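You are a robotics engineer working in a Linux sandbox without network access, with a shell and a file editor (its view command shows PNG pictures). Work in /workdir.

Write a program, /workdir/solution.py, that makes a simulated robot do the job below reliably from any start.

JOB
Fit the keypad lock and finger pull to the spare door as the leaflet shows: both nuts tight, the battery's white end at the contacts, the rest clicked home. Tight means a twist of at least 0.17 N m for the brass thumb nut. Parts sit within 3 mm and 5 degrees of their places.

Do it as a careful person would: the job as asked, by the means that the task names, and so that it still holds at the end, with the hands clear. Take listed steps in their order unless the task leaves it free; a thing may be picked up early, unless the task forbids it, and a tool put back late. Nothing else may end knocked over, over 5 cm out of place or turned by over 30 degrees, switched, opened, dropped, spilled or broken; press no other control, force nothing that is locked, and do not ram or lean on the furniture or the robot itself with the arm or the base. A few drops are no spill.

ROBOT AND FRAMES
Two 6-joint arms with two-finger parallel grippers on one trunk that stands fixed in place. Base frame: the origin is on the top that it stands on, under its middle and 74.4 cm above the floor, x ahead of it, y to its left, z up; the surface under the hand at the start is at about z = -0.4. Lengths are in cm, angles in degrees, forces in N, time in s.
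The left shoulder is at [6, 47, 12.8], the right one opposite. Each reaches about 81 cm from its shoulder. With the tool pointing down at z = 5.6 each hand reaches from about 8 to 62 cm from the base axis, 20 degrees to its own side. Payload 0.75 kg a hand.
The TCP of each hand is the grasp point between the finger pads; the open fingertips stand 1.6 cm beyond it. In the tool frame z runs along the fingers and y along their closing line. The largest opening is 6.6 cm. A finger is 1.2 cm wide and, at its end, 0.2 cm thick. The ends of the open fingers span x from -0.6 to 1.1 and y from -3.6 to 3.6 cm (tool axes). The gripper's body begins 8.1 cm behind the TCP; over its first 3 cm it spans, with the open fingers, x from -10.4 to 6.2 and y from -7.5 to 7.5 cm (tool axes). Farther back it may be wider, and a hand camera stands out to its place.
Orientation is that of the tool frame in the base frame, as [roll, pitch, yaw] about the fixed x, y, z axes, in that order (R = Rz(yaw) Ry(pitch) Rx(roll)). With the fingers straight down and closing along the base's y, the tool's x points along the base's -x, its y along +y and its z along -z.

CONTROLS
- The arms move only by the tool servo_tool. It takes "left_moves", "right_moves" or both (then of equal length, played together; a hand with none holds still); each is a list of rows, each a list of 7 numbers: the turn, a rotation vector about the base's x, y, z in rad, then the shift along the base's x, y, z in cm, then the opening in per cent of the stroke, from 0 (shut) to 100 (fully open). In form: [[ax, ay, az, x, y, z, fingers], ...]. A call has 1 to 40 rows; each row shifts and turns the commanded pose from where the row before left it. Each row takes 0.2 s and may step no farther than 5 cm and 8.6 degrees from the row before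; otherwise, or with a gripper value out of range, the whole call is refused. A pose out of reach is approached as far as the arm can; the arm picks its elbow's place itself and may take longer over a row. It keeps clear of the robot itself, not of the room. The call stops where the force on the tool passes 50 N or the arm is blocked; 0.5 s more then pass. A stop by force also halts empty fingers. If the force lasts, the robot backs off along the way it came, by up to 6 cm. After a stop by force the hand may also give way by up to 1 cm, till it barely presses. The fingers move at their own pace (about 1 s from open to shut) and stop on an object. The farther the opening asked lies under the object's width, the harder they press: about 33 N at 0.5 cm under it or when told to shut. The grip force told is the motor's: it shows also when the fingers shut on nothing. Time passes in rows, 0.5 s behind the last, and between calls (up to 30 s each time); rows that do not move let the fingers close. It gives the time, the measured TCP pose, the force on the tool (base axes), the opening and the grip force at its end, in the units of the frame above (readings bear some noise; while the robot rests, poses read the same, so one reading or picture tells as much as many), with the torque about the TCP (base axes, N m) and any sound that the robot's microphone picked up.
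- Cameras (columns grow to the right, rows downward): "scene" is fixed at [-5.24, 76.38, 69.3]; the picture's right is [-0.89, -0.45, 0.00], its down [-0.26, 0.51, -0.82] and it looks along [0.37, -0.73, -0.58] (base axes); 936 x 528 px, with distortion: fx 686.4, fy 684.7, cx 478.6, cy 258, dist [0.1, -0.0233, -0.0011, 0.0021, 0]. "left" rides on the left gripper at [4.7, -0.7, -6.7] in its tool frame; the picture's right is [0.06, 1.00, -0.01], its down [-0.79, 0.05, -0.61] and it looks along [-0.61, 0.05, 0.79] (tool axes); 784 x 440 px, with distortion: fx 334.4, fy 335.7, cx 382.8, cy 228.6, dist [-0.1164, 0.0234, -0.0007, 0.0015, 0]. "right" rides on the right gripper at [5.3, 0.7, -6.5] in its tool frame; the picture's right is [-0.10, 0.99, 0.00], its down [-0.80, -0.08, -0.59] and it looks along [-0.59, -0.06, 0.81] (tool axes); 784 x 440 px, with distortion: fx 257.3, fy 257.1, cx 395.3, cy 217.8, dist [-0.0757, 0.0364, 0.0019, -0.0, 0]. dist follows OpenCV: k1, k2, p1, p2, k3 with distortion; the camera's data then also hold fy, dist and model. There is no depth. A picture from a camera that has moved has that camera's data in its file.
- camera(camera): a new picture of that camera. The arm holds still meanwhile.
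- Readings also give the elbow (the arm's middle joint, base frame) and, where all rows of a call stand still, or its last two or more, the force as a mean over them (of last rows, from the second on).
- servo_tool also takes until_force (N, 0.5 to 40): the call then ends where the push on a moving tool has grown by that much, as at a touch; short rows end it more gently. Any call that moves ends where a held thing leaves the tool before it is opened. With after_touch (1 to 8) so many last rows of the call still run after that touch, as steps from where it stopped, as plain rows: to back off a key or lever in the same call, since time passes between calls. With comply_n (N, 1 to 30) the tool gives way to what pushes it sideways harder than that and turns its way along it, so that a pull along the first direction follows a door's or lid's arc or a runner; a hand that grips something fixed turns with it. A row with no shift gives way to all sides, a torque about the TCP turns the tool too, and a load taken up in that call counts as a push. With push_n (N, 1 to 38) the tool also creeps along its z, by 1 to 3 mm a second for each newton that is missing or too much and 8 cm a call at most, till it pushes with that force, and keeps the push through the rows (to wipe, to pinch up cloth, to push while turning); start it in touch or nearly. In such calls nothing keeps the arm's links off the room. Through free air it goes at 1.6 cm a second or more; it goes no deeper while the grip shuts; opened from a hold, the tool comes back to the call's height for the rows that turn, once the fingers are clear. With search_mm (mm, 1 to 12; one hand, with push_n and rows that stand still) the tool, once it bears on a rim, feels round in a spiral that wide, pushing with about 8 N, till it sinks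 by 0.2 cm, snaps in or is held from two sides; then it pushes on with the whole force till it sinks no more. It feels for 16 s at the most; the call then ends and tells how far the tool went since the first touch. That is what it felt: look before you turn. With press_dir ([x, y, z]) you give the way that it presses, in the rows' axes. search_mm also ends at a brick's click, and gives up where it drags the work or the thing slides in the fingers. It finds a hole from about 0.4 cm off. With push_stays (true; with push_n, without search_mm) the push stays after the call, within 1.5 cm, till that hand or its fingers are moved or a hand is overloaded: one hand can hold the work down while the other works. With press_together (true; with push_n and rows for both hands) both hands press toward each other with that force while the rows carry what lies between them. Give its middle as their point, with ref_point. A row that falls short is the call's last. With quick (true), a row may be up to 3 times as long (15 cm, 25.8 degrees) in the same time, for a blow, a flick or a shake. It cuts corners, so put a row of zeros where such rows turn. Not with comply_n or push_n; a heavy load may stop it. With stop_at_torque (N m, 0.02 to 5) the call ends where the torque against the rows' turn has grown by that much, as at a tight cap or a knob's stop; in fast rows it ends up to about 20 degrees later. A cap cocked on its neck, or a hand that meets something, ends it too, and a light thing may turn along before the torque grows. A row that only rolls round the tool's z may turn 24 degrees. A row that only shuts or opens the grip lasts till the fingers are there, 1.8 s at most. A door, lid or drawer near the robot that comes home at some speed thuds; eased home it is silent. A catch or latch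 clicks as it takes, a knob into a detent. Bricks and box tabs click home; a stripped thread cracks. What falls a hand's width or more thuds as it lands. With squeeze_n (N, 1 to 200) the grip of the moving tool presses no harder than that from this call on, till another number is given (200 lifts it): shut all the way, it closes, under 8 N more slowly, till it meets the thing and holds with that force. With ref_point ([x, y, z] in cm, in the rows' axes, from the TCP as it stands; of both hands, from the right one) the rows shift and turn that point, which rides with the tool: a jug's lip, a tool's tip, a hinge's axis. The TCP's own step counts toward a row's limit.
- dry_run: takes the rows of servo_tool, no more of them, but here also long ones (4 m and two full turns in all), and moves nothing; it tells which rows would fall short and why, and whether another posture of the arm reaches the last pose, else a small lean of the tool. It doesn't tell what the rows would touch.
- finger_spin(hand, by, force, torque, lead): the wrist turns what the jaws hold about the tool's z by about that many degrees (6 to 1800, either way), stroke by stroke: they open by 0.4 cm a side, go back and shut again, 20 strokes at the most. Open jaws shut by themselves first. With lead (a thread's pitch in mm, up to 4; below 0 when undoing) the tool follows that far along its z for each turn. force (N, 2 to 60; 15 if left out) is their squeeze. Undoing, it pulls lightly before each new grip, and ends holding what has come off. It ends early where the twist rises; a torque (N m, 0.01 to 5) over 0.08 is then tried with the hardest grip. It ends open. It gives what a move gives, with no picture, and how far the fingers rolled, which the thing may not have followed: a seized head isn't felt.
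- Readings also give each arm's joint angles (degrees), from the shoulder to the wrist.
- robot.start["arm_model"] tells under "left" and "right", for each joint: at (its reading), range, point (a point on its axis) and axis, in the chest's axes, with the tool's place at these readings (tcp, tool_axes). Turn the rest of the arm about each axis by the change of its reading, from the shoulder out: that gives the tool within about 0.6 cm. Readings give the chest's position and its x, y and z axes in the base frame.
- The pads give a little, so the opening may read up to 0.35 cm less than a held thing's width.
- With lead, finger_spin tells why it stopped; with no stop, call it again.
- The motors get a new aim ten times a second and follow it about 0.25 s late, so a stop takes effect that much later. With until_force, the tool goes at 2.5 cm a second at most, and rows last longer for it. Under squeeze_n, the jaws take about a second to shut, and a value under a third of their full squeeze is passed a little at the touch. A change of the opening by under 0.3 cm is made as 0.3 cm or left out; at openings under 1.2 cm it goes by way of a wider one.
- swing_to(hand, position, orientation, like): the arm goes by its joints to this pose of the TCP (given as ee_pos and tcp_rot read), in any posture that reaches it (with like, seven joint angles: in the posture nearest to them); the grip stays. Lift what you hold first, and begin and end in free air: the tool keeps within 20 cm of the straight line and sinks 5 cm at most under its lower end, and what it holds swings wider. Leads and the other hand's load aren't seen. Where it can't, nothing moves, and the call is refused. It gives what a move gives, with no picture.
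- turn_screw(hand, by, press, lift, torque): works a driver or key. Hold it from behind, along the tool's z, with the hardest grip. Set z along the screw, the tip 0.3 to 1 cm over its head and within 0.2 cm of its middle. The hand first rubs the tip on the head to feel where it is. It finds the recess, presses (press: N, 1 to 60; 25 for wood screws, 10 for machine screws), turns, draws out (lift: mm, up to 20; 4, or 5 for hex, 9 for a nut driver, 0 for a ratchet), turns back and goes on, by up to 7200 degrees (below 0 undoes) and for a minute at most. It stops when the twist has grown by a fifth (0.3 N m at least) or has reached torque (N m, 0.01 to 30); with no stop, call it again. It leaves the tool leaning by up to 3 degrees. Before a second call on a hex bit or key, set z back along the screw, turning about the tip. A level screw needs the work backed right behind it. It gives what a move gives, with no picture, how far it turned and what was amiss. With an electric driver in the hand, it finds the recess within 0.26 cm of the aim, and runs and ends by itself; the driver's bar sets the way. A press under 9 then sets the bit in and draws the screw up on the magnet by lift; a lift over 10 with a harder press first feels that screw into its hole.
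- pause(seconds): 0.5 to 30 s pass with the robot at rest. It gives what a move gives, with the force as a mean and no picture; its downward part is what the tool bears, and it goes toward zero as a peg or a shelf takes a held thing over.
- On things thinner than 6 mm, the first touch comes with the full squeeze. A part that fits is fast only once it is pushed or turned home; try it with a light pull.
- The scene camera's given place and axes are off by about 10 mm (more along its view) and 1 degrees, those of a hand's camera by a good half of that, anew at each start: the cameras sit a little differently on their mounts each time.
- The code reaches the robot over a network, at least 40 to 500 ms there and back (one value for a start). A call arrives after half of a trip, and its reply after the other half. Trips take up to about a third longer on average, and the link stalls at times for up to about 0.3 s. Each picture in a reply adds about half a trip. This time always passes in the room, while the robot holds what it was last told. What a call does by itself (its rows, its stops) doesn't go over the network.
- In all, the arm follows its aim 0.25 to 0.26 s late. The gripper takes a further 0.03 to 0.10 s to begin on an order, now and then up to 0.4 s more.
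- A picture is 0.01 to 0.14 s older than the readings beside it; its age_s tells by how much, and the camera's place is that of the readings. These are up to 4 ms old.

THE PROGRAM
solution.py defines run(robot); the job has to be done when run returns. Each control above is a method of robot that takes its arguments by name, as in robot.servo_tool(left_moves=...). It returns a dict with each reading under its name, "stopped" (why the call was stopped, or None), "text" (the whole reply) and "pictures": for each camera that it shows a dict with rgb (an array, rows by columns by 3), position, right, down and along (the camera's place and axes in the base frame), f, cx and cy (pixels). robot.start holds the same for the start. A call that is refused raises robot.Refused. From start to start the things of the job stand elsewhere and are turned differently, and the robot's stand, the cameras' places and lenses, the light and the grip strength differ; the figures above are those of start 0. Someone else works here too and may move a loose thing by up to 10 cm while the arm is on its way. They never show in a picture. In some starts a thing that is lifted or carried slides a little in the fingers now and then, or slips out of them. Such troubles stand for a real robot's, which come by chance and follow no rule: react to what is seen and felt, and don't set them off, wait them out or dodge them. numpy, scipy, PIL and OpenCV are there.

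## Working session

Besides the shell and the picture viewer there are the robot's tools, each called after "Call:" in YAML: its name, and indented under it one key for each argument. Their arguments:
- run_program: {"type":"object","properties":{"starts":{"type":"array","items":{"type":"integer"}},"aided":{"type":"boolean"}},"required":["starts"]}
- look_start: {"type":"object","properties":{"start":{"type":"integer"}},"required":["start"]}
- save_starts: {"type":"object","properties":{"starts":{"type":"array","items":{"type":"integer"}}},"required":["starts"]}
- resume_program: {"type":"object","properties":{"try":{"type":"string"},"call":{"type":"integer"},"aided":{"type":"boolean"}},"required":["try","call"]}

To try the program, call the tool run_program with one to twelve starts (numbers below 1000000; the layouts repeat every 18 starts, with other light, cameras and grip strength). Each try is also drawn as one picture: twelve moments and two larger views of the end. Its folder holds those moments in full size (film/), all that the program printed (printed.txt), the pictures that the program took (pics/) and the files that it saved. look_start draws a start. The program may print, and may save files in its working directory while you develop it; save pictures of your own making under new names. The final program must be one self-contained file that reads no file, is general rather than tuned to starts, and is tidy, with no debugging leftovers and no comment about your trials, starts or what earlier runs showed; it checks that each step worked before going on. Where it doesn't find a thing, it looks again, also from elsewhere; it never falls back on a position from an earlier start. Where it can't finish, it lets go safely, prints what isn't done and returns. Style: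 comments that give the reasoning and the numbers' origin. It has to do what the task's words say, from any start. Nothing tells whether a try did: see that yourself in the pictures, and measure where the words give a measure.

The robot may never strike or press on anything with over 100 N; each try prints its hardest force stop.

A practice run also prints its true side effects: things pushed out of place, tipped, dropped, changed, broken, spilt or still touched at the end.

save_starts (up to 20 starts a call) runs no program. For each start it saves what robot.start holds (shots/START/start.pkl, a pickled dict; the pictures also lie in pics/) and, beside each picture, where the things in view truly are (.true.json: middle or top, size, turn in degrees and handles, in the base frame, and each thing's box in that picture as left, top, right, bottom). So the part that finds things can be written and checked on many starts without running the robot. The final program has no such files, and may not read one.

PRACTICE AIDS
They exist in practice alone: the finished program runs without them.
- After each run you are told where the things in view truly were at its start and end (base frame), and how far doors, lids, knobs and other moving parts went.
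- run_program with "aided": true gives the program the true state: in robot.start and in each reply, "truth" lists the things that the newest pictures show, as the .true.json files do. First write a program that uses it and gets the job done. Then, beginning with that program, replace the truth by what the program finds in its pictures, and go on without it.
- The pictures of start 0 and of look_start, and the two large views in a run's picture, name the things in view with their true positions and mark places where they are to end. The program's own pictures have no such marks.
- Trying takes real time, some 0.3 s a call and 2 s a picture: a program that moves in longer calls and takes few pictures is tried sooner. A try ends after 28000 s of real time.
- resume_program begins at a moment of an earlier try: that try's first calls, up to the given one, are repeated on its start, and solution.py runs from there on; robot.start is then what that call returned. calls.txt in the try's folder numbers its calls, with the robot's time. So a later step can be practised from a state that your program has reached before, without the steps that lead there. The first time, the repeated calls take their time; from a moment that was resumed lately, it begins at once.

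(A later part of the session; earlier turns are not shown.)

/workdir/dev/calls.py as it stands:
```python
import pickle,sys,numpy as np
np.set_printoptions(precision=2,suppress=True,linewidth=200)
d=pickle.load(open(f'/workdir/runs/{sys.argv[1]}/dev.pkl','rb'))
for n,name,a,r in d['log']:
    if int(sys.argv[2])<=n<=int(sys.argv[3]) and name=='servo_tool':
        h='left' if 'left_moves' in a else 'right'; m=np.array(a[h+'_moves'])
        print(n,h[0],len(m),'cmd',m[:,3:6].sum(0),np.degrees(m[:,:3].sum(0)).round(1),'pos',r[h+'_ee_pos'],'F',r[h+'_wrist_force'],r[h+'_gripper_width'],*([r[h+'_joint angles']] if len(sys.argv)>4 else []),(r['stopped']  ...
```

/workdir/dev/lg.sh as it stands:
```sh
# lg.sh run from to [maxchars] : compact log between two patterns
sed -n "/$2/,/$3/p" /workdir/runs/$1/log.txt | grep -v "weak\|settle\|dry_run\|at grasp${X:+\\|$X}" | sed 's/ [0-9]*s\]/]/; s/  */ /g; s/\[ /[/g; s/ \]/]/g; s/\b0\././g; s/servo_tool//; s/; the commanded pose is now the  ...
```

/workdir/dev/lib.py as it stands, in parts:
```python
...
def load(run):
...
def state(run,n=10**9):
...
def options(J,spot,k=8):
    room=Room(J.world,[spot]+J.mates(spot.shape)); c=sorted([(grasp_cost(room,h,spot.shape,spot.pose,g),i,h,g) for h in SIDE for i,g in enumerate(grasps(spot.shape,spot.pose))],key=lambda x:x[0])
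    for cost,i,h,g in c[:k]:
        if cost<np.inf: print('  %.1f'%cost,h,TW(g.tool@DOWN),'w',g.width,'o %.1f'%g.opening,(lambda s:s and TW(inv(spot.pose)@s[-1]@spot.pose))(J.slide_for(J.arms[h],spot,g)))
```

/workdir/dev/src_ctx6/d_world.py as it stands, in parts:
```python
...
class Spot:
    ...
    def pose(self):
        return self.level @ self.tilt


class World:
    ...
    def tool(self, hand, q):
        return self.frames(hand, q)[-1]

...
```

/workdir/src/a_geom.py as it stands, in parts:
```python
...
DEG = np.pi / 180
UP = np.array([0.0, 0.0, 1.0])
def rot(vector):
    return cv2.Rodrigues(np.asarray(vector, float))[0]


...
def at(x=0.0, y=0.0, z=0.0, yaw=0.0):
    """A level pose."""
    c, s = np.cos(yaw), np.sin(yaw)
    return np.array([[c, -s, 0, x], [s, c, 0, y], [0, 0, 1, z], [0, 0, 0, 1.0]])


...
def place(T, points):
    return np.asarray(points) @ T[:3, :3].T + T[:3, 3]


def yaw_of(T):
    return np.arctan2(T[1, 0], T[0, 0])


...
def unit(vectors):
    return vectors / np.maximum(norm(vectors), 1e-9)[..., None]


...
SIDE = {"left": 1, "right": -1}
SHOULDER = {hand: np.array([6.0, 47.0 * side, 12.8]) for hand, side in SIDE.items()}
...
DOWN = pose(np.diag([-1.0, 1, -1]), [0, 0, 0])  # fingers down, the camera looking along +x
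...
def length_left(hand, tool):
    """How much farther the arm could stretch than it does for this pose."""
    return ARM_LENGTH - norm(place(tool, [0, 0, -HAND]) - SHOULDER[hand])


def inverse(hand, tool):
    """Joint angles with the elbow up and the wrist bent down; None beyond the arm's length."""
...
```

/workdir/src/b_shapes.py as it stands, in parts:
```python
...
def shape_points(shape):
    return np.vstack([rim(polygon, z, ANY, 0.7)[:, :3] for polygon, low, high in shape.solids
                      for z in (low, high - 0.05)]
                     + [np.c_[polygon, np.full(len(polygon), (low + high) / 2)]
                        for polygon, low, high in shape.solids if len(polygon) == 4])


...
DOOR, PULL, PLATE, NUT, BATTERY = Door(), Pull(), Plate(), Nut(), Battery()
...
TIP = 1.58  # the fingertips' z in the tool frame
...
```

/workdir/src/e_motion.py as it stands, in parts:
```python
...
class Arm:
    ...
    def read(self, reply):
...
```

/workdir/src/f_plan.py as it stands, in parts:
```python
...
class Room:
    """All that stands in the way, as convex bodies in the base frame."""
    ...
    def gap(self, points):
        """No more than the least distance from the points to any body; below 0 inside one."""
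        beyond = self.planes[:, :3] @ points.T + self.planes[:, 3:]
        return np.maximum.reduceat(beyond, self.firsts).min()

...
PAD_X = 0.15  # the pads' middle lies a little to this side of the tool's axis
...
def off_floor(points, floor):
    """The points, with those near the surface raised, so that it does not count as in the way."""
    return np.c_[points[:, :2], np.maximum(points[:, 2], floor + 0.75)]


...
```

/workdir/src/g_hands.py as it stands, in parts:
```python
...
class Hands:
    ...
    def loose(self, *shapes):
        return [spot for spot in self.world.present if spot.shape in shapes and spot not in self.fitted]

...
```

Call:
run_program:
  starts: [54,55,56,57,60,61,62,63,67,69,70,71]
  aided: true

```text
start 54: the program ran to its end; ended at 1743 s after 963 calls; force stops 0; side effects: none; picture: runs/030_start54/film.png
truly, at the start (base frame, cm): lock plate middle [16.9, 31.3, 1.8], turned -61.0 degrees; blue finger pull middle [64.1, -20.5, 0.6], turned -114.0 degrees; brass thumb nut middle [43.7, -30.6, 0.3], turned -1.0 degrees; brass thumb nut middle [33.1, 27.3, 0.3], turned -107.0 degrees; green block battery middle [33.2, -35.2, 0.5], turned -122.0 degrees; keypad cover middle [2.9, 12.4, 1.2], turned 103.0 degrees; silver lock knob middle [21.4, -27.4, 0.9], turned -69.0 degrees; red master key middle [45.3, -37.5, 2.3], turned -72.0 degrees; keypad lock leaflet middle [58.6, 32.5, 13.1], turned -75.0 degrees; key stand middle [45.3, -37.5, 0.5], turned -67.0 degrees
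truly, at the end (base frame, cm): lock plate middle [33.1, 8.5, 5.6], turned -76.0 degrees; blue finger pull middle [34.8, 1.2, 2.9], turned -76.0 degrees; keypad cover middle [33.1, 8.5, 5.3], turned -76.0 degrees; silver lock knob middle [29.8, 7.7, 8.1], turned -76.0 degrees; red master key middle [29.8, 7.7, 10.2], turned -76.0 degrees; key stand middle [45.2, -37.6, 0.5], turned -67.0 degrees; keypad lock leaflet middle [58.6, 32.5, 13.1], turned -75.0 degrees
Trying again: the keypad cover is not under the hand.
The lock and the pull are fitted.

start 55: the program ran to its end; ended at 1641 s after 963 calls; force stops 0; side effects: none; picture: runs/030_start55/film.png
truly, at the start (base frame, cm): lock plate middle [37.4, 15.1, 1.5], turned 105.0 degrees; blue finger pull middle [53.2, -31.8, 0.3], turned -78.0 degrees; brass thumb nut middle [9.6, -24.1, 0.0], turned 8.0 degrees; brass thumb nut middle [28.8, -26.9, 0.0], turned 20.0 degrees; green block battery middle [39.2, 26.5, 0.2], turned -137.0 degrees; keypad cover middle [8.2, 29.9, 0.9], turned 130.0 degrees; silver lock knob middle [14.4, -26.9, 0.6], turned -179.0 degrees; red master key middle [22.3, -43.3, 2.0], turned 77.0 degrees; keypad lock leaflet middle [66.3, 22.7, 13.6], turned -91.0 degrees; key stand middle [22.3, -43.3, 0.2], turned -103.0 degrees
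truly, at the end (base frame, cm): lock plate middle [36.5, 7.1, 5.3], turned -91.0 degrees; blue finger pull middle [36.3, -0.4, 2.7], turned -91.0 degrees; keypad cover middle [36.5, 7.1, 5.0], turned -91.0 degrees; silver lock knob middle [33.1, 7.2, 7.8], turned -90.0 degrees; red master key middle [33.1, 7.2, 9.9], turned 89.0 degrees; key stand middle [22.6, -43.4, 0.2], turned -103.0 degrees
The lock and the pull are fitted.

start 56: the program ran to its end; ended at 486 s after 179 calls; force stops 0; side effects: none; picture: runs/030_start56/film.png
truly, at the start (base frame, cm): lock plate middle [34.3, 3.2, 1.7], turned -45.0 degrees; blue finger pull middle [38.6, -36.8, 0.5], turned -64.0 degrees; brass thumb nut middle [6.8, -15.1, 0.2], turned -98.0 degrees; brass thumb nut middle [10.3, -22.0, 0.2], turned 147.0 degrees; green block battery middle [22.0, -36.9, 0.4], turned 81.0 degrees; keypad cover middle [36.5, 23.8, 1.1], turned -47.0 degrees; silver lock knob middle [52.6, 23.1, 0.8], turned 144.0 degrees; red master key middle [12.1, -34.8, 2.2], turned 63.0 degrees; key stand middle [12.1, -34.8, 0.4], turned -117.0 degrees; keypad lock leaflet middle [64.9, 5.2, 13.2], turned -107.0 degrees
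truly, at the end (base frame, cm): lock plate middle [34.3, 3.2, 1.7], turned -45.0 degrees; blue finger pull middle [38.6, -36.8, 0.5], turned -64.0 degrees; brass thumb nut middle [6.8, -15.1, 0.2], turned -98.0 degrees; brass thumb nut middle [10.3, -22.0, 0.2], turned 147.0 degrees; green block battery middle [22.0, -36.9, 0.4], turned 81.0 degrees; keypad cover middle [36.5, 23.8, 1.1], turned -47.0 degrees; silver lock knob middle [52.6, 23.1, 0.8], turned 144.0 degrees; red master key middle [12.1, -34.8, 2.2], turned 63.0 degrees; key stand middle [12.1, -34.8, 0.4], turned -117.0 degrees
Stopping: the lock plate was not found.
Not done: finger pull, lock plate, near nut, far nut, battery, keypad cover, knob, key, key stand back in its place.

start 57: the program ran to its end; ended at 2333 s after 1234 calls; force stops 0; side effects: none; picture: runs/030_start57/film.png
truly, at the start (base frame, cm): lock plate middle [30.3, 18.4, 1.4], turned -112.0 degrees; blue finger pull middle [36.1, -23.2, 0.2], turned 36.0 degrees; brass thumb nut middle [38.4, 29.9, -0.1], turned 31.0 degrees; brass thumb nut middle [20.6, -29.5, -0.1], turned -79.0 degrees; green block battery middle [12.3, -27.8, 0.1], turned 99.0 degrees; keypad cover middle [20.9, 30.9, 0.7], turned -100.0 degrees; silver lock knob middle [27.4, -23.2, 0.4], turned 105.0 degrees; red master key middle [22.5, -39.5, 1.8], turned 85.0 degrees; keypad lock leaflet middle [61.6, 16.9, 12.2], turned -88.0 degrees; key stand middle [22.5, -39.5, 0.1], turned -95.0 degrees
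truly, at the end (base frame, cm): lock plate middle [32.1, 12.0, 5.2], turned -90.0 degrees; blue finger pull middle [32.0, 4.6, 2.5], turned 89.0 degrees; keypad cover middle [32.1, 12.0, 4.8], turned -90.0 degrees; silver lock knob middle [28.7, 12.0, 7.7], turned 90.0 degrees; red master key middle [28.8, 12.0, 9.8], turned 89.0 degrees; key stand middle [22.8, -39.5, 0.1], turned -95.0 degrees; keypad lock leaflet middle [61.6, 16.9, 12.2], turned -88.0 degrees
Trying again: the finger pull cannot be got from where it lies.
Trying again: the finger pull cannot be got from where it lies.
Trying again: the finger pull cannot be got from where it lies.
Trying again: the finger pull cannot be got from where it lies.
Trying again: the finger pull cannot be got from where it lies.
Trying again: the finger pull cannot be got from where it lies.
Trying again: the finger pull cannot be got from where it lies.
The lock and the pull are fitted.

start 60: the program ran to its end; ended at 754 s after 445 calls; force stops 0; side effects: none; picture: runs/030_start60/film.png
truly, at the start (base frame, cm): lock plate middle [35.5, 7.6, 1.5], turned 130.0 degrees; blue finger pull middle [35.5, -50.4, 0.3], turned -7.0 degrees; brass thumb nut middle [4.6, -18.4, 0.0], turned 93.0 degrees; brass thumb nut middle [15.5, -29.5, 0.0], turned 38.0 degrees; green block battery middle [55.1, 12.1, 0.2], turned 16.0 degrees; keypad cover middle [40.5, 27.6, 0.9], turned 26.0 degrees; silver lock knob middle [20.0, -45.3, 0.6], turned -48.0 degrees; red master key middle [28.8, -40.3, 2.0], turned 90.0 degrees; key stand middle [28.8, -40.3, 0.2], turned -90.0 degrees; keypad lock leaflet middle [67.8, -2.3, 12.8], turned -100.0 degrees
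truly, at the end (base frame, cm): lock plate middle [37.0, 0.7, 5.3], turned -99.0 degrees; blue finger pull middle [35.9, -6.8, 2.6], turned 82.0 degrees; brass thumb nut middle [43.5, -0.3, 5.4], turned 92.0 degrees; brass thumb nut middle [30.4, 1.6, 5.4], turned -42.0 degrees; green block battery middle [55.1, 12.1, 0.2], turned 16.0 degrees; keypad cover middle [40.5, 27.6, 0.9], turned 26.0 degrees; silver lock knob middle [20.0, -45.3, 0.6], turned -48.0 degrees; red master key middle [28.8, -40.3, 2.0], turned 90.0 degrees; key stand middle [28.8, -40.3, 0.2], turned -90.0 degrees
Trying again: the left arm cannot reach [44.  1.  8.].
Trying again: the left arm cannot reach [44.  1.  8.].
Trying again: the left arm cannot reach [44.  1.  8.].
Trying again: the left arm cannot reach [44.  1.  8.].
Trying again: the left arm cannot reach [44.  1.  8.].
Trying again: the left arm cannot reach [44.  1.  8.].
Trying again: the left arm cannot reach [44.  1.  8.].
Trying again: the left arm cannot reach [44.  1.  8.].
Stopping: the left arm cannot reach [44.  1.  8.].
Not done: far nut, battery, keypad cover, knob, key, key stand back in its place.

start 61: the program ran to its end; ended at 1736 s after 992 calls; force stops 0; side effects: none; picture: runs/030_start61/film.png
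truly, at the start (base frame, cm): lock plate middle [38.8, 14.2, 2.2], turned 41.0 degrees; blue finger pull middle [33.0, -32.0, 1.0], turned -144.0 degrees; brass thumb nut middle [4.6, -19.3, 0.7], turned -79.0 degrees; brass thumb nut middle [14.9, -33.7, 0.7], turned 77.0 degrees; green block battery middle [25.8, -41.9, 0.9], turned -27.0 degrees; keypad cover middle [33.3, 36.1, 1.6], turned -39.0 degrees; silver lock knob middle [46.3, 30.9, 1.3], turned 122.0 degrees; red master key middle [41.8, -43.0, 2.7], turned 92.0 degrees; keypad lock leaflet middle [65.1, 17.3, 13.2], turned -90.0 degrees; key stand middle [41.8, -43.0, 0.9], turned -88.0 degrees
truly, at the end (base frame, cm): lock plate middle [35.9, 3.1, 6.0], turned -92.0 degrees; blue finger pull middle [35.5, -4.4, 3.3], turned -92.0 degrees; keypad cover middle [35.9, 3.1, 5.7], turned -92.0 degrees; silver lock knob middle [32.5, 3.2, 8.5], turned 88.0 degrees; red master key middle [32.6, 3.1, 10.6], turned 89.0 degrees; key stand middle [41.2, -42.9, 0.9], turned -87.0 degrees
Trying again: the keypad cover has slipped.
Trying again: the keypad cover has slipped.
The lock and the pull are fitted.

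start 62: the program ran to its end; ended at 1634 s after 947 calls; force stops 0; side effects: none; picture: runs/030_start62/film.png
truly, at the start (base frame, cm): lock plate middle [39.3, 25.1, 2.2], turned -101.0 degrees; blue finger pull middle [32.2, -25.1, 1.0], turned -91.0 degrees; brass thumb nut middle [2.2, -17.8, 0.7], turned 104.0 degrees; brass thumb nut middle [14.0, -25.8, 0.7], turned 22.0 degrees; green block battery middle [11.7, -15.0, 0.8], turned 0.0 degrees; keypad cover middle [19.8, 30.3, 1.5], turned -35.0 degrees; silver lock knob middle [51.0, 33.7, 1.2], turned 10.0 degrees; red master key middle [32.6, -40.6, 2.6], turned 91.0 degrees; keypad lock leaflet middle [70.4, 13.5, 13.6], turned -97.0 degrees; key stand middle [32.6, -40.6, 0.9], turned -94.0 degrees
truly, at the end (base frame, cm): lock plate middle [37.7, 8.8, 6.0], turned -97.0 degrees; blue finger pull middle [36.8, 1.4, 3.3], turned -97.0 degrees; keypad cover middle [37.7, 8.8, 5.6], turned -97.0 degrees; silver lock knob middle [34.3, 9.3, 8.4], turned -97.0 degrees; red master key middle [34.4, 9.3, 10.5], turned 82.0 degrees; key stand middle [32.7, -40.6, 0.9], turned -94.0 degrees
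Trying again: the finger pull is not under the hand.
The lock and the pull are fitted.

start 63: the program ran to its end; ended at 1943 s after 1120 calls; force stops 0; side effects: none; picture: runs/030_start63/film.png
truly, at the start (base frame, cm): lock plate middle [36.9, 7.3, 2.2], turned 155.0 degrees; blue finger pull middle [40.6, -43.1, 1.0], turned 153.0 degrees; brass thumb nut middle [58.1, 14.5, 0.7], turned -59.0 degrees; brass thumb nut middle [9.2, -26.3, 0.7], turned 114.0 degrees; green block battery middle [29.3, -29.1, 0.9], turned -30.0 degrees; keypad cover middle [27.9, 27.4, 1.5], turned -103.0 degrees; silver lock knob middle [19.2, -46.7, 1.2], turned 23.0 degrees; red master key middle [29.1, -40.3, 2.6], turned 121.0 degrees; key stand middle [29.1, -40.3, 0.9], turned -61.0 degrees
truly, at the end (base frame, cm): lock plate middle [39.1, 2.6, 6.0], turned -97.0 degrees; blue finger pull middle [37.9, -4.9, 3.3], turned 82.0 degrees; keypad cover middle [39.1, 2.6, 5.6], turned -98.0 degrees; silver lock knob middle [35.7, 3.0, 8.5], turned -98.0 degrees; red master key middle [35.6, 3.0, 10.6], turned -98.0 degrees; key stand middle [28.6, -40.6, 0.9], turned -60.0 degrees
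Trying again: the thumb nut has slipped.
Trying again: the knob is not under the hand.
Trying again: the knob is no longer where it was.
The lock and the pull are fitted.

start 67: the program ran to its end; ended at 2109 s after 1217 calls; force stops 0; side effects: none; picture: runs/030_start67/film.png
truly, at the start (base frame, cm): lock plate middle [35.0, 24.1, 1.6], turned 22.0 degrees; blue finger pull middle [40.4, -38.3, 0.4], turned 22.0 degrees; brass thumb nut middle [20.2, -19.4, 0.1], turned 154.0 degrees; brass thumb nut middle [35.5, -31.2, 0.1], turned 25.0 degrees; green block battery middle [36.3, -22.7, 0.2], turned 166.0 degrees; keypad cover middle [43.1, 44.0, 0.9], turned -147.0 degrees; silver lock knob middle [53.6, 23.2, 0.6], turned -125.0 degrees; red master key middle [26.8, -40.6, 2.0], turned 72.0 degrees; key stand middle [26.8, -40.6, 0.3], turned -108.0 degrees; keypad lock leaflet middle [72.2, 10.0, 13.3], turned -98.0 degrees
truly, at the end (base frame, cm): lock plate middle [41.2, 10.5, 5.4], turned -97.0 degrees; blue finger pull middle [40.2, 3.0, 2.7], turned -97.0 degrees; keypad cover middle [41.2, 10.5, 5.0], turned -97.0 degrees; silver lock knob middle [37.8, 11.0, 7.8], turned -97.0 degrees; red master key middle [37.8, 11.0, 9.9], turned 82.0 degrees; key stand middle [26.8, -40.5, 0.3], turned -107.0 degrees
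Trying again: the lock plate is not under the hand.
Trying again: the thumb nut has slipped.
The lock and the pull are fitted.

start 69: the program ran to its end; ended at 1836 s after 1043 calls; force stops 0; side effects: none; picture: runs/030_start69/film.png
truly, at the start (base frame, cm): lock plate middle [45.9, 44.1, 1.5], turned 177.0 degrees; blue finger pull middle [35.7, -27.6, 0.3], turned 76.0 degrees; brass thumb nut middle [13.7, -16.3, 0.0], turned 178.0 degrees; brass thumb nut middle [48.4, 27.4, 0.0], turned 25.0 degrees; green block battery middle [33.7, -36.6, 0.2], turned -154.0 degrees; keypad cover middle [36.8, 17.3, 0.9], turned -90.0 degrees; silver lock knob middle [38.5, -40.2, 0.6], turned 146.0 degrees; red master key middle [44.2, -44.1, 2.0], turned 120.0 degrees; key stand middle [44.2, -44.1, 0.2], turned -60.0 degrees; keypad lock leaflet middle [67.3, 9.9, 12.7], turned -89.0 degrees
truly, at the end (base frame, cm): lock plate middle [38.1, 7.8, 5.3], turned -91.0 degrees; blue finger pull middle [37.9, 0.2, 2.6], turned 89.0 degrees; keypad cover middle [38.1, 7.8, 5.0], turned -91.0 degrees; silver lock knob middle [34.7, 7.9, 7.8], turned -91.0 degrees; red master key middle [34.6, 7.9, 9.9], turned 89.0 degrees; key stand middle [44.4, -44.1, 0.2], turned -60.0 degrees
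The lock and the pull are fitted.

start 70: the program ran to its end; ended at 492 s after 187 calls; force stops 0; side effects: none; picture: runs/030_start70/film.png
truly, at the start (base frame, cm): lock plate middle [39.1, 8.9, 2.0], turned -90.0 degrees; blue finger pull middle [57.4, -24.6, 0.8], turned -56.0 degrees; brass thumb nut middle [22.4, -17.3, 0.5], turned 133.0 degrees; brass thumb nut middle [23.8, -24.5, 0.5], turned -62.0 degrees; green block battery middle [49.4, 32.7, 0.7], turned 123.0 degrees; keypad cover middle [34.2, 33.5, 1.4], turned 110.0 degrees; silver lock knob middle [22.6, -35.3, 1.1], turned -129.0 degrees; red master key middle [38.7, -32.0, 2.5], turned 125.0 degrees; key stand middle [38.7, -32.0, 0.7], turned -55.0 degrees
truly, at the end (base frame, cm): lock plate middle [39.1, 8.9, 2.0], turned -90.0 degrees; blue finger pull middle [57.4, -24.6, 0.8], turned -56.0 degrees; brass thumb nut middle [22.4, -17.3, 0.5], turned 133.0 degrees; brass thumb nut middle [23.8, -24.5, 0.5], turned -62.0 degrees; green block battery middle [49.4, 32.7, 0.7], turned 123.0 degrees; keypad cover middle [34.2, 33.5, 1.4], turned 110.0 degrees; silver lock knob middle [22.6, -35.3, 1.1], turned -129.0 degrees; red master key middle [38.7, -32.0, 2.5], turned 125.0 degrees; key stand middle [38.7, -32.0, 0.7], turned -55.0 degrees
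Stopping: the lock plate was not found.
Not done: finger pull, lock plate, near nut, far nut, battery, keypad cover, knob, key, key stand back in its place.

start 71: the program ran to its end; ended at 2299 s after 1170 calls; force stops 0; side effects: none; picture: runs/030_start71/film.png
truly, at the start (base frame, cm): lock plate middle [20.5, 22.0, 2.2], turned -84.0 degrees; blue finger pull middle [49.2, -24.0, 1.0], turned 83.0 degrees; brass thumb nut middle [28.1, -29.1, 0.7], turned 39.0 degrees; brass thumb nut middle [21.4, -27.1, 0.7], turned -126.0 degrees; green block battery middle [33.3, 18.7, 0.9], turned -1.0 degrees; keypad cover middle [15.8, 35.2, 1.5], turned -63.0 degrees; silver lock knob middle [32.8, -25.0, 1.2], turned 148.0 degrees; red master key middle [41.8, -42.1, 2.6], turned 110.0 degrees; keypad lock leaflet middle [59.5, 28.0, 13.0], turned -75.0 degrees; key stand middle [41.8, -42.1, 0.9], turned -70.0 degrees
truly, at the end (base frame, cm): lock plate middle [31.1, 9.5, 6.0], turned -76.0 degrees; blue finger pull middle [32.9, 2.2, 3.3], turned -76.0 degrees; keypad cover middle [31.1, 9.5, 5.6], turned -76.0 degrees; silver lock knob middle [27.8, 8.7, 8.5], turned 104.0 degrees; red master key middle [27.8, 8.7, 10.6], turned 104.0 degrees; key stand middle [42.0, -42.2, 0.9], turned -70.0 degrees; keypad lock leaflet middle [59.5, 28.0, 13.0], turned -75.0 degrees
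Trying again: the finger pull has slipped.
Trying again: the finger pull was missed by the fingers.
The lock and the pull are fitted.
```

```bash
cd /workdir && sed -n '/def joints/,/def [a-z]*(/p' src/d_world.py; cat > dev/t2.py <<'E'
exec(open('/workdir/dev/lib.py').read())
out=[]
for f in sorted(glob.glob('dev/cache/*.pkl')):
    W=World(); W.mounts,W.errors,b,D=pickle.load(open(f,'rb'))
    for h in SIDE:
        T=at(41,4*SIDE[h],7,-50*DEG*SIDE[h])@DOWN; q=inverse(h,T); out.append(length_left(h,W.tool(h,q))-length_left(h,T))
print(np.sort(out).round(1))
for L,p in ((6,[43.5,-.3,4.8]),(9,[45.6,1.8,5.5]),(7,[42.5,2.9,5.5]),(1,[43.1,7,4.8])):
  for h in SIDE:
    T=at(*p); o=[]
    for lean in range(0,15,2):
        axis = unit(np.cross(T[:3, 3] - SHOULDER[h], UP)); tool = pose(rot(axis * lean * DEG) @ T[:3, :3], T[:3, 3]) @ DOWN @ at(-PAD_X, 0, -TIP)
        o.append(length_left(h,tool@at(z=-2.2)))
    print(L,h,np.array(o).round(1))
E
python dev/t2.py; grep -a "stroke\|twist" runs/030_start63/log.txt runs/029_start24/log.txt | sed 's/runs.*txt//; s/ [0-9]*s\]/]/; s/  */ /g; s/\b0\././g' | cut -c1-110; bash dev/lg.sh 030_start57 "== finger" "grip" 3000 | grep -v "^.*==" | cut -c1-120; head -3 runs/030_start57/log.txt
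```

```text
    def joints(self, hand, tool):
        """The joint readings at which the tool is truly at this pose; None if out of reach."""
        nominal = tool
        for _ in range(2):
            q = inverse(hand, nominal)
            if q is None:
                return None
            nominal = tool @ inv(self.tool(hand, q)) @ nominal
        for _ in range(4):
            miss = to_twist(inv(self.tool(hand, q)) @ tool)
            q = q + np.clip(np.linalg.lstsq(jacobian(hand, q), miss, rcond=1e-4)[0], -0.2, 0.2)
        return q if norm(miss[3:]) < 0.1 and all(q > JOINT_LOW) and all(q < JOINT_HIGH) else None

    def slopes(self, hand, frames, spot):
[-0.3 -0.3 -0.2 -0.2 -0.2 -0.2 -0.2 -0.1 -0.1 -0.1 -0.1 -0.1 -0.1 -0.1 -0.1 -0.1 -0.1 -0.1 -0.1 -0.1 -0.1 -0.1 -0.  -0.  -0.  -0.  -0.  -0.   0.   0.   0.   0.   0.   0.   0.   0.   0.1
  0.1  0.1  0.1  0.1  0.1  0.1  0.1  0.1  0.1  0.2  0.2  0.2  0.2  0.2  0.2  0.2  0.2  0.3  0.3  0.3  0.3  0.3  0.5]
6 left [-1.9 -1.1 -0.3  0.5  1.4  2.2  3.   3.8]
6 right [-1.4 -0.6  0.2  1.   1.8  2.6  3.5  4.3]
9 left [-1.8 -1.  -0.2  0.6  1.4  2.3  3.1  3.9]
9 right [-4.5 -3.7 -2.9 -2.  -1.2 -0.4  0.4  1.3]
7 left [0.9 1.7 2.5 3.3 4.2 5.  5.8 6.6]
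7 right [-3.5 -2.7 -1.9 -1.  -0.2  0.6  1.4  2.2]
1 left [3.7 4.5 5.3 6.1 6.9 7.8 8.6 9.4]
1 right [-6.9 -6.1 -5.3 -4.4 -3.6 -2.8 -2.  -1.1]
:[261] stroke 0 [-.08 -.23 .39] r[ .6 .1 37.6] [ 4.2 -8.4 2.3] 2.36 .08
:[309] stroke 12 [-.05 -.2 .16] r[ .3 .5 37.8] [ 5.6 -9.9 1.3] 2.36 .11
:[357] stroke 24 [-.05 -.23 -.03] r[ .1 .4 37.5] [ 2.3 -5.7 . ] 2.36 .06
:[373] stroke 28 [ .09 -.11 -.07] r[-.1 1. 37.6] [-.3 1. .4] 2.36 .16
:[383] twist [-.07 .21 .25 .26 .21 .23 .24] .07 .35
:[503] stroke 0 [-.05 -.14 .19] r[ 1.4 .2 37.7] [-.2 -1.1 -3.6] 2.36 .13
:[551] stroke 12 [ .04 -.08 -.04] r[ 1.1 .4 37.6] [-6. 7.6 .5] 2.42 .09
:[599] stroke 24 [.2 .06 .55] r[ .9 1.5 37.4] [ 3.8 -2.7 4.4] 2.42 .08
:[615] stroke 28 [.44 .24 .15] r[ .7 1.5 36.6] [ .4 -.1 7.1] 2.32 .31
:[629] twist [-.01 .07 .09 .11 .14 .15 .17 .24 .25 .23 .28] .08 .59
:[287] stroke 0 [-.08 -.18 .45] r[ .9 .1 37.6] [ 3. -7.5 1.4] 2.41 .09
:[331] stroke 11 [-.04 -.19 .1 ] r[ .6 .6 37.8] [ 5.6 -10.3 .2] 2.38 .13
:[348] twist [.02 .06 .04 .03 .04 .06 .03 .05 .06 .04 .03 .08 .03 .04] .05 .60
:[348] stroke 12 [ .11 -.01 .13] r[-.2 1. 10.6] [ .7 -2.9 -.5] 2.38 .08
:[396] stroke 24 [-. -.14 .07] r[ .4 .7 37.7] [ 2.2 -7. . ] 2.38 .06
:[416] stroke 29 [ .17 -. -.04] r[ .4 1.4 37.2] [ .5 -2. .4] 2.41 .25
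:[425] twist [-.01 .28 .3 .28 .31 .27] .05 .21
:[487] stroke 0 [-.07 -.33 .34] r[ 1. -.9 37.7] [-3.9 2.6 -4.6] 2.38 .10
:[535] stroke 12 [-.16 -.39 -.05] r[ 1.2 -1.2 38. ] [ 6.8 -10.2 1.2] 2.38 .11
:[583] stroke 24 [-.13 -.39 -.13] r[ 1. -.9 37.9] [-2.5 3.6 -.2] 2.41 .08
:[595] stroke 27 [ .14 -.19 .02] r[ .7 -.1 37.4] [-2.1 1.7 -.7] 2.41 .25
:[606] twist [-.01 .12 .11 .2 .2 .27 .3 .26] .05 .40
[64] fetch finger pull right True [36.25 -23.46 -.86] [-.15 . 2.68] r[. . 180.]
[68] again finger pull [(155, .99), (155, 1.0), (27, .19), (30, .21), (42, .24)]
[73] hover 148 .99 [.1 .03 .17] r[-. -.4 .1]
[76] hover 153 1.00 [.02 -.01 .01] r[.1 -.2 .1]
[80] shut 3.08 [.01 .03 .04] r[-.2 .1 .] [-.71 .07 1.81]
[82] grip 136 1.00 change [-.02 -. -.02] r[. .2 .1]
[104] search finger pull [36.35 -23.08 -.72] [(98, 0), (97, 0), (85, 0), (75, 6), (56, 142), (50, 143)]
[104] found [36.24 -23.22 -.89] truth-est [-.14 .02 .09] yaw .3 tilt 0
[105] fetch finger pull right True [36.24 -23.22 -.89] [.15 . 2.68] r[. . .]
[109] again finger pull [(143, .96), (143, .95), (39, .24), (36, .23), (23, .19)]
[109] !! the finger pull cannot be got from where it lies
[124] search finger pull [36.29 -23.33 -.96] [(98, 0), (97, 0), (81, 0), (76, 0), (59, 145), (54, 137)]
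[124] found [36.23 -23.25 -.94] truth-est [-.13 .05 .14] yaw .3 tilt 0
[125] fetch finger pull right True [36.23 -23.25 -.94] [.15 . 2.68] r[. . .]
[129] again finger pull [(143, .96), (143, .94), (41, .26), (35, .18), (26, .21)]
[129] !! the finger pull cannot be got from where it lies
[144] search finger pull [36.27 -23.35 -.95] [(98, 0), (97, 0), (83, 0), (74, 0), (59, 148), (59, 147)]
[144] found [36.22 -23.24 -.94] truth-est [-.12 .04 .14] yaw .3 tilt 0
[145] fetch finger pull right True [36.22 -23.24 -.94] [.15 . 2.68] r[. . .]
[149] again finger pull [(143, .96), (143, .94), (31, .16), (21, .16), (23, .2)]
[149] !! the finger pull cannot be got from where it lies
[165] search finger pull [36.29 -23.33 -.97] [(97, 0), (82, 0), (59, 145), (54, 143), (47, 98), (40, 169)]
[165] found [36.23 -23.23 -.95] truth-est [-.13 .03 .15] yaw .4 tilt 0
[166] fetch finger pull right True [36.23 -23.23 -.95] [.15 . 2.68] r[. . .]
[170] again finger pull [(143, .96), (143, .95), (39, .24), (33, .21), (21, .17)]
[170] !! the finger pull cannot be got from where it lies
[185] search finger pull [36.28 -23.32 -.99] [(97, 0), (84, 0), (58, 146), (55, 180), (53, 136), (45, 99)]
[185] found [36.23 -23.23 -.96] truth-est [-.13 .03 .16] yaw .4 tilt 0
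[186] fetch finger pull right True [36.23 -23.23 -.96] [.15 . 2.68] r[. . .]
[190] again finger pull [(142, .95), (142, .94), (32, .24), (36, .19), (33, .23)]
[190] !! the finger pull cannot be got from where it lies
[206] search finger pull [36.25 -23.35 -.97] [(98, 0), (97, 0), (82, 0), (58, 163), (57, 147), (52, 134)]
[206] found [36.23 -23.24 -.96] truth-est [-.13 .04 .16] yaw .4 tilt 0
[207] fetch finger pull right True [36.23 -23.24 -.96] [.15 . 2.68] r[. . .]
[211] again finger pull [(143, .96), (143, .94), (34, .18), (32, .2), (22, .18)]
[211] !! the finger pull cannot be got from where it lies
[226] search finger pull [36.28 -23.34 -.97] [(98, 0), (80, 0), (77, 0), (60, 148), (59, 146), (43, 98)]
[226] fo
[63 111s] door [32.08  4.57  3.8  -0.  ] -0.86 12
[63 111s] keypad cover 0.95 (array([20.75, 31.  ]), 'truth-est [ 0.15 -0.1   0.06] yaw -0.6 tilt 0')
[63 111s] finger pull 0.98 (array([ 36.25, -23.46]), 'truth-est [-0.15  0.26  0.06] yaw 0.8 tilt 0')
```

```bash
cd /workdir && grep -a "^\[\(8[3-9]\|9[0-9]\|2[3-6][0-9]\) " runs/030_start57/log.txt | grep -v "weak\|settle" | cut -c1-140 | head -12; cat > dev/t2.py <<'E'
exec(open('/workdir/dev/lib.py').read())
for n in (72,109,114,124):
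    J=state('030_start57',n); sp=J.loose(PULL)[0]; print(n,sp.pose[:3,3],yaw_of(sp.pose)/DEG,J.world.door.pose[:3,3],Room(J.world,[sp]).gap(off_floor(place(sp.pose,shape_points(PULL)),sp.pose[2,3]))); options(J,sp,3)
E
python dev/t2.py
```

```text
[83 170s]    slid 2.50 [-2.26 -0.92  0.02] r[ 1.1 -1.1 -1. ] [ 7.  18.7  0.2]
[87 175s]   !! the finger pull cannot be got from where it lies
[91 211s] == finger pull
[231 720s]    again finger pull [(143, 0.96), (143, 0.94), (31, 0.16), (20, 0.16), (36, 0.24)]
[236 728s]    hover 151 0.99 [-0.15 -0.01  0.11] r[-0.   0.2  0. ]
[240 735s]    hover 152 0.99 [-0.01  0.    0.02] r[-0.1  0.2  0. ]
[243 739s]    at grasp [-0.04 -0.03 -0.05] r[0.1 0.3 0.1] [-0.1  0.1  2.1] truth-est [-0.12  0.02  0.11] yaw 0.5 tilt 0
[244 740s]    shut 3.08 [-0.05 -0.09  0.  ] r[0.1 0.2 0.1] [-0.53 -0.01  2.85]
[246 742s]    grip 135 0.99 change [ 0.06 -0.01 -0.04] r[-0.2  0.1  0.8]
[247 744s]    slid 2.50 [2.22 0.35 0.04] r[-0.3  0.6 -2.1] [-0.5 11.7  6.2]
[252 749s]  fetch finger pull right True [ 36.42 -23.37  -0.96] [0.15 0.   2.68] r[0. 0. 0.]
[257 754s]    again finger pull [(145, 0.95), (145, 0.94), (29, 0.21), (29, 0.19), (31, 0.24)]
72 [ 36.25 -23.46  -0.86] -54.78260868760027 [32.08  4.57  2.93] 0.07883958057297646
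  0.6 right [-0.15  0.    2.68] r[  0.   0. 180.] w 3.2 o 4.8 [ 2.49 -0.23  0.  ] r[0. 0. 0.]
  0.7 right [0.15 0.   2.68] r[0. 0. 0.] w 3.2 o 4.8 [ 2.49 -0.23  0.  ] r[0. 0. 0.]
  1.6 right [-0.15  0.    2.68] r[  0.   0. 180.] w 3.2 o 4.1 [ 2.49 -0.23  0.  ] r[0. 0. 0.]
109 [ 36.24 -23.22  -0.89] -53.34039086036329 [32.1   4.57  2.91] 0.07826736338341789
  0.6 right [0.15 0.   2.68] r[0. 0. 0.] w 3.2 o 4.8 [ 2.32 -0.92 -0.  ] r[0. 0. 0.]
  1.0 right [-0.15  0.    2.68] r[  0.   0. 180.] w 3.2 o 4.8 [ 2.32 -0.92 -0.  ] r[0. 0. 0.]
  1.6 right [-0.15  0.    2.68] r[  0.   0. 180.] w 3.2 o 4.1 [ 2.32 -0.92 -0.  ] r[0. 0. 0.]
114 [ 36.24 -23.22  -0.89] -53.34039086036329 [32.1   4.57  2.91] 0.07826736338341789
  0.6 right [0.15 0.   2.68] r[0. 0. 0.] w 3.2 o 4.8 [ 2.32 -0.92 -0.  ] r[0. 0. 0.]
  1.0 right [-0.15  0.    2.68] r[  0.   0. 180.] w 3.2 o 4.8 [ 2.32 -0.92 -0.  ] r[0. 0. 0.]
  1.6 right [-0.15  0.    2.68] r[  0.   0. 180.] w 3.2 o 4.1 [ 2.32 -0.92 -0.  ] r[0. 0. 0.]Traceback (most recent call last):
  File "/workdir/dev/t2.py", line 3, in <module>
    J=state('030_start57',n); sp=J.loose(PULL)[0]; print(n,sp.pose[:3,3],yaw_of(sp.pose)/DEG,J.world.door.pose[:3,3],Room(J.world,[sp]).gap(off_floor(place(sp.pose,shape_points(PULL)),sp.pose[2,3]))); options(J,sp,3)
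                                 ~~~~~~~~~~~~~^^^
IndexError: list index out of range
```

```bash
cd /workdir && grep -a " slid" runs/02[789]*/log.txt runs/030*/log.txt | sed 's/runs.0//; s/.log.txt//; s/_start/:/; s/ [0-9]*s\]/]/; s/  */ /g; s/\b0\././g' | cut -c1-100; python dev/calls.py 030_start57 79 87; cat dev/pics.py | head -8
```

```text
27:19:[141] slid 4.50 [-.5 -.22 .03] r[ .3 -.1 .3] [ 4.5 -4.8 7. ]
27:19:[1046] slid 2.50 [ .27 -.37 .1 ] r[ .5 .5 -.1] [-1.5 6. 9.4]
27:21:[80] slid 2.50 [-.29 -.28 -.03] r[ . -. -.2] [2.4 4.4 4.8]
27:21:[174] slid 4.50 [-.41 -.15 .12] r[-.2 .1 .8] [ 1.1 -4.9 4.5]
27:24:[140] slid 15.50 [-.02 -.42 .18] r[.4 .4 .1] [-10.3 4.9 2.1]
28:24:[145] slid 15.50 [ .05 -.58 .27] r[.4 .5 .2] [-9.3 5.5 2.5]
28:27:[179] slid 12.50 [-.39 .11 .07] r[ . -.4 .3] [ 3.6 -4.5 6.6]
28:28:[152] slid 2.50 [.17 .25 .04] r[ .2 . -.3] [ 4.3 -2.6 5.7]
28:29:[83] slid 2.50 [-.49 .39 .09] r[-.3 -.4 -.1] [.7 4.7 4.7]
28:29:[222] slid 2.50 [.65 .1 .15] r[-. .4 -.3] [-6.1 -.9 7.9]
28:30:[199] slid 5.50 [-.68 -.04 .02] r[-.1 -.2 .4] [ 4.1 -4.6 4.6]
28:31:[192] slid 4.50 [ .22 -.27 .21] r[.2 . .2] [ 4.5 -5.9 3.3]
28:31:[266] slid 2.50 [-.45 -.16 .16] r[.2 . .3] [ 3.8 2.6 -.3]
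28:31:[737] slid 1.50 [-.45 .21 .1 ] r[-.2 . -.6] [3.6 3.7 4.1]
28:32:[187] slid 5.50 [-.18 -.28 .02] r[ .2 -. .1] [ 4.4 -3.4 4.2]
28:32:[816] slid 1.50 [.42 .51 . ] r[-.4 .5 -. ] [-9.5 12. 24.4]
28:33:[751] slid 2.50 [-.35 -.53 .01] r[ .3 -.4 .5] [ 3.1 -6.8 10.5]
28:33:[775] slid 1.50 [ .39 -.01 -.01] r[-.1 .2 .3] [-7.5 4.2 6.4]
28:35:[661] slid 2.50 [ .22 -.23 .06] r[. .1 .2] [ 4.9 -3.3 3.8]
28:35:[725] slid 3.50 [.11 .53 .01] r[-.1 .3 .4] [-8.2 6.7 13.8]
29:24:[144] slid 15.50 [-.05 -.61 .12] r[.6 .1 .4] [-9.2 3.8 3.7]
29:35:[1364] slid 2.50 [ .36 -.13 .08] r[-.1 .1 .3] [ 4.5 -3. 1.7]
29:37:[153] slid 4.50 [.47 .27 .25] r[-.3 -.1 .4] [ 4.3 -7.2 2.7]
29:39:[81] slid 2.50 [-.37 -.28 . ] r[ .1 -.1 -.3] [4.1 3.9 4.5]
29:39:[150] slid 4.50 [-.43 -.17 .02] r[.1 .1 1.2] [ 1.7 -3.7 5.3]
29:43:[86] slid 2.50 [ .42 -.08 .03] r[-.1 .4 -.2] [-2.9 .8 7.8]
29:43:[164] slid 4.50 [ .53 -.33 .01] r[-. .2 .4] [ 5.1 -6.1 4.5]
29:43:[906] slid 1.50 [-.26 -.03 .02] r[-.1 . . ] [ 1.3 -5.7 3. ]
29:46:[166] slid 2.50 [.26 .2 .09] r[.1 .2 . ] [ 4.9 -5. 2.1]
30:54:[795] slid 1.50 [-.42 .27 .08] r[ .2 -.5 -.1] [1.5 4.8 3.7]
30:55:[155] slid 4.50 [-.39 -.2 .05] r[ .1 .2 -. ] [ 4.9 -5.6 4.6]
30:57:[83] slid 2.50 [-2.26 -.92 .02] r[ 1.1 -1.1 -1. ] [ 7. 18.7 .2]
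30:57:[247] slid 2.50 [2.22 .35 .04] r[-.3 .6 -2.1] [-.5 11.7 6.2]
30:57:[269] slid 2.50 [ .98 -.16 .03] r[ .3 .5 -.8] [-4.9 -2.3 5.6]
30:57:[350] slid 4.50 [-.25 -.03 .06] r[. .2 .9] [ 1.8 -2.8 4.1]
30:60:[146] slid 14.50 [ .16 -.52 .62] r[.5 .4 .2] [-9.2 4.1 -.7]
30:60:[221] slid 1.50 [-.92 -.67 .38] r[ 1.7 -. .7] [ 2.5 4.6 -.7]
30:61:[84] slid 2.50 [.34 .23 .02] r[ .2 .3 -.2] [3.9 5.2 5.6]
30:61:[163] slid 4.50 [ .26 -.47 -. ] r[.1 .1 .2] [ 4.8 -6.3 5.4]
30:63:[155] slid 12.50 [-.33 .05 .07] r[-.5 -.4 .4] [ 3.8 -4.7 4.8]
30:63:[662] slid 2.50 [-.45 .18 .2 ] r[-.3 -.2 -.7] [1.9 3.9 3.6]
30:67:[204] slid 4.50 [ .57 -.69 .02] r[.5 .2 .5] [ 4.7 -6.9 4.6]
30:67:[285] slid 2.50 [-.42 -.53 .17] r[ .4 -.2 .6] [3. 4.2 .3]
30:67:[900] slid 1.50 [-.64 .24 .13] r[ .1 -.3 -.4] [4.5 5. 3.8]
30:69:[736] slid 2.50 [-.63 -.58 -.04] r[ .3 -1. .5] [ 3.9 -7.1 8.8]
30:71:[819] slid 2.50 [ .05 -.18 .01] r[.2 . . ] [ 4.9 -3. 3.6]
79 r 1 cmd [ 0.    0.01 -0.21] [0. 0. 0.] pos [36.02, -23.01, 2.01] F [-0.5, 0.1, 2.0] 4.8 
80 r 2 cmd [0. 0. 0.] [0. 0. 0.] pos [35.95, -23.06, 1.97] F [-1.0, 1.3, 1.9] 3.08 
83 r 5 cmd [ 0.65 -2.4  -0.02] [ 0.  -0.1 -0. ] pos [36.0, -23.11, 1.96] F [7.0, 18.7, 0.2] 3.09 
84 r 2 cmd [-0.62  2.31  0.02] [ 1.4 -0.1  0.9] pos [35.99, -23.1, 1.97] F [1.9, 2.0, 3.4] 3.09 
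85 r 2 cmd [0. 0. 0.] [0. 0. 0.] pos [35.96, -23.14, 1.93] F [0.7, 0.7, 1.5] 4.79 
86 r 5 cmd [-0.   -0.05  2.  ] [0. 0. 0.] pos [35.41, -23.51, 2.96] F [-1.1, 0.6, -4.2] 4.79 
87 r 4 cmd [0.  0.  3.3] [0. 0. 0.] pos [35.53, -23.46, 6.22] F [-0.6, -0.4, -2.9] 4.79 
# pics.py run:n,n run:n .. : whole pictures (the view at or just before each call)
exec(open('dev/lib.py').read())
L=[]
for a in sys.argv[1:]:
    run,ns=a.split(':'); al=[v['n'] for v in pickle.load(open(f'runs/{run}/dev.pkl','rb'))['views']]
    V,_=loadd(run,[max(x for x in al if x<=int(n)) for n in ns.split(',')])
    for v in V:
        im=cv2.rotate(v.lens['rgb'][:,:,::-1].copy(),cv2.ROTATE_180); cv2.putText(im,run[-2:]+' '+str(v.n),(2,20),0,.7,(0,255,255),2); L.append(cv2.resize(im,None,fx=.62,fy=.62,interpolation=3))
```

```bash
cd /workdir && python dev/pics.py 030_start57:68,76,82,100,104,246
```

```text
(no output)
```

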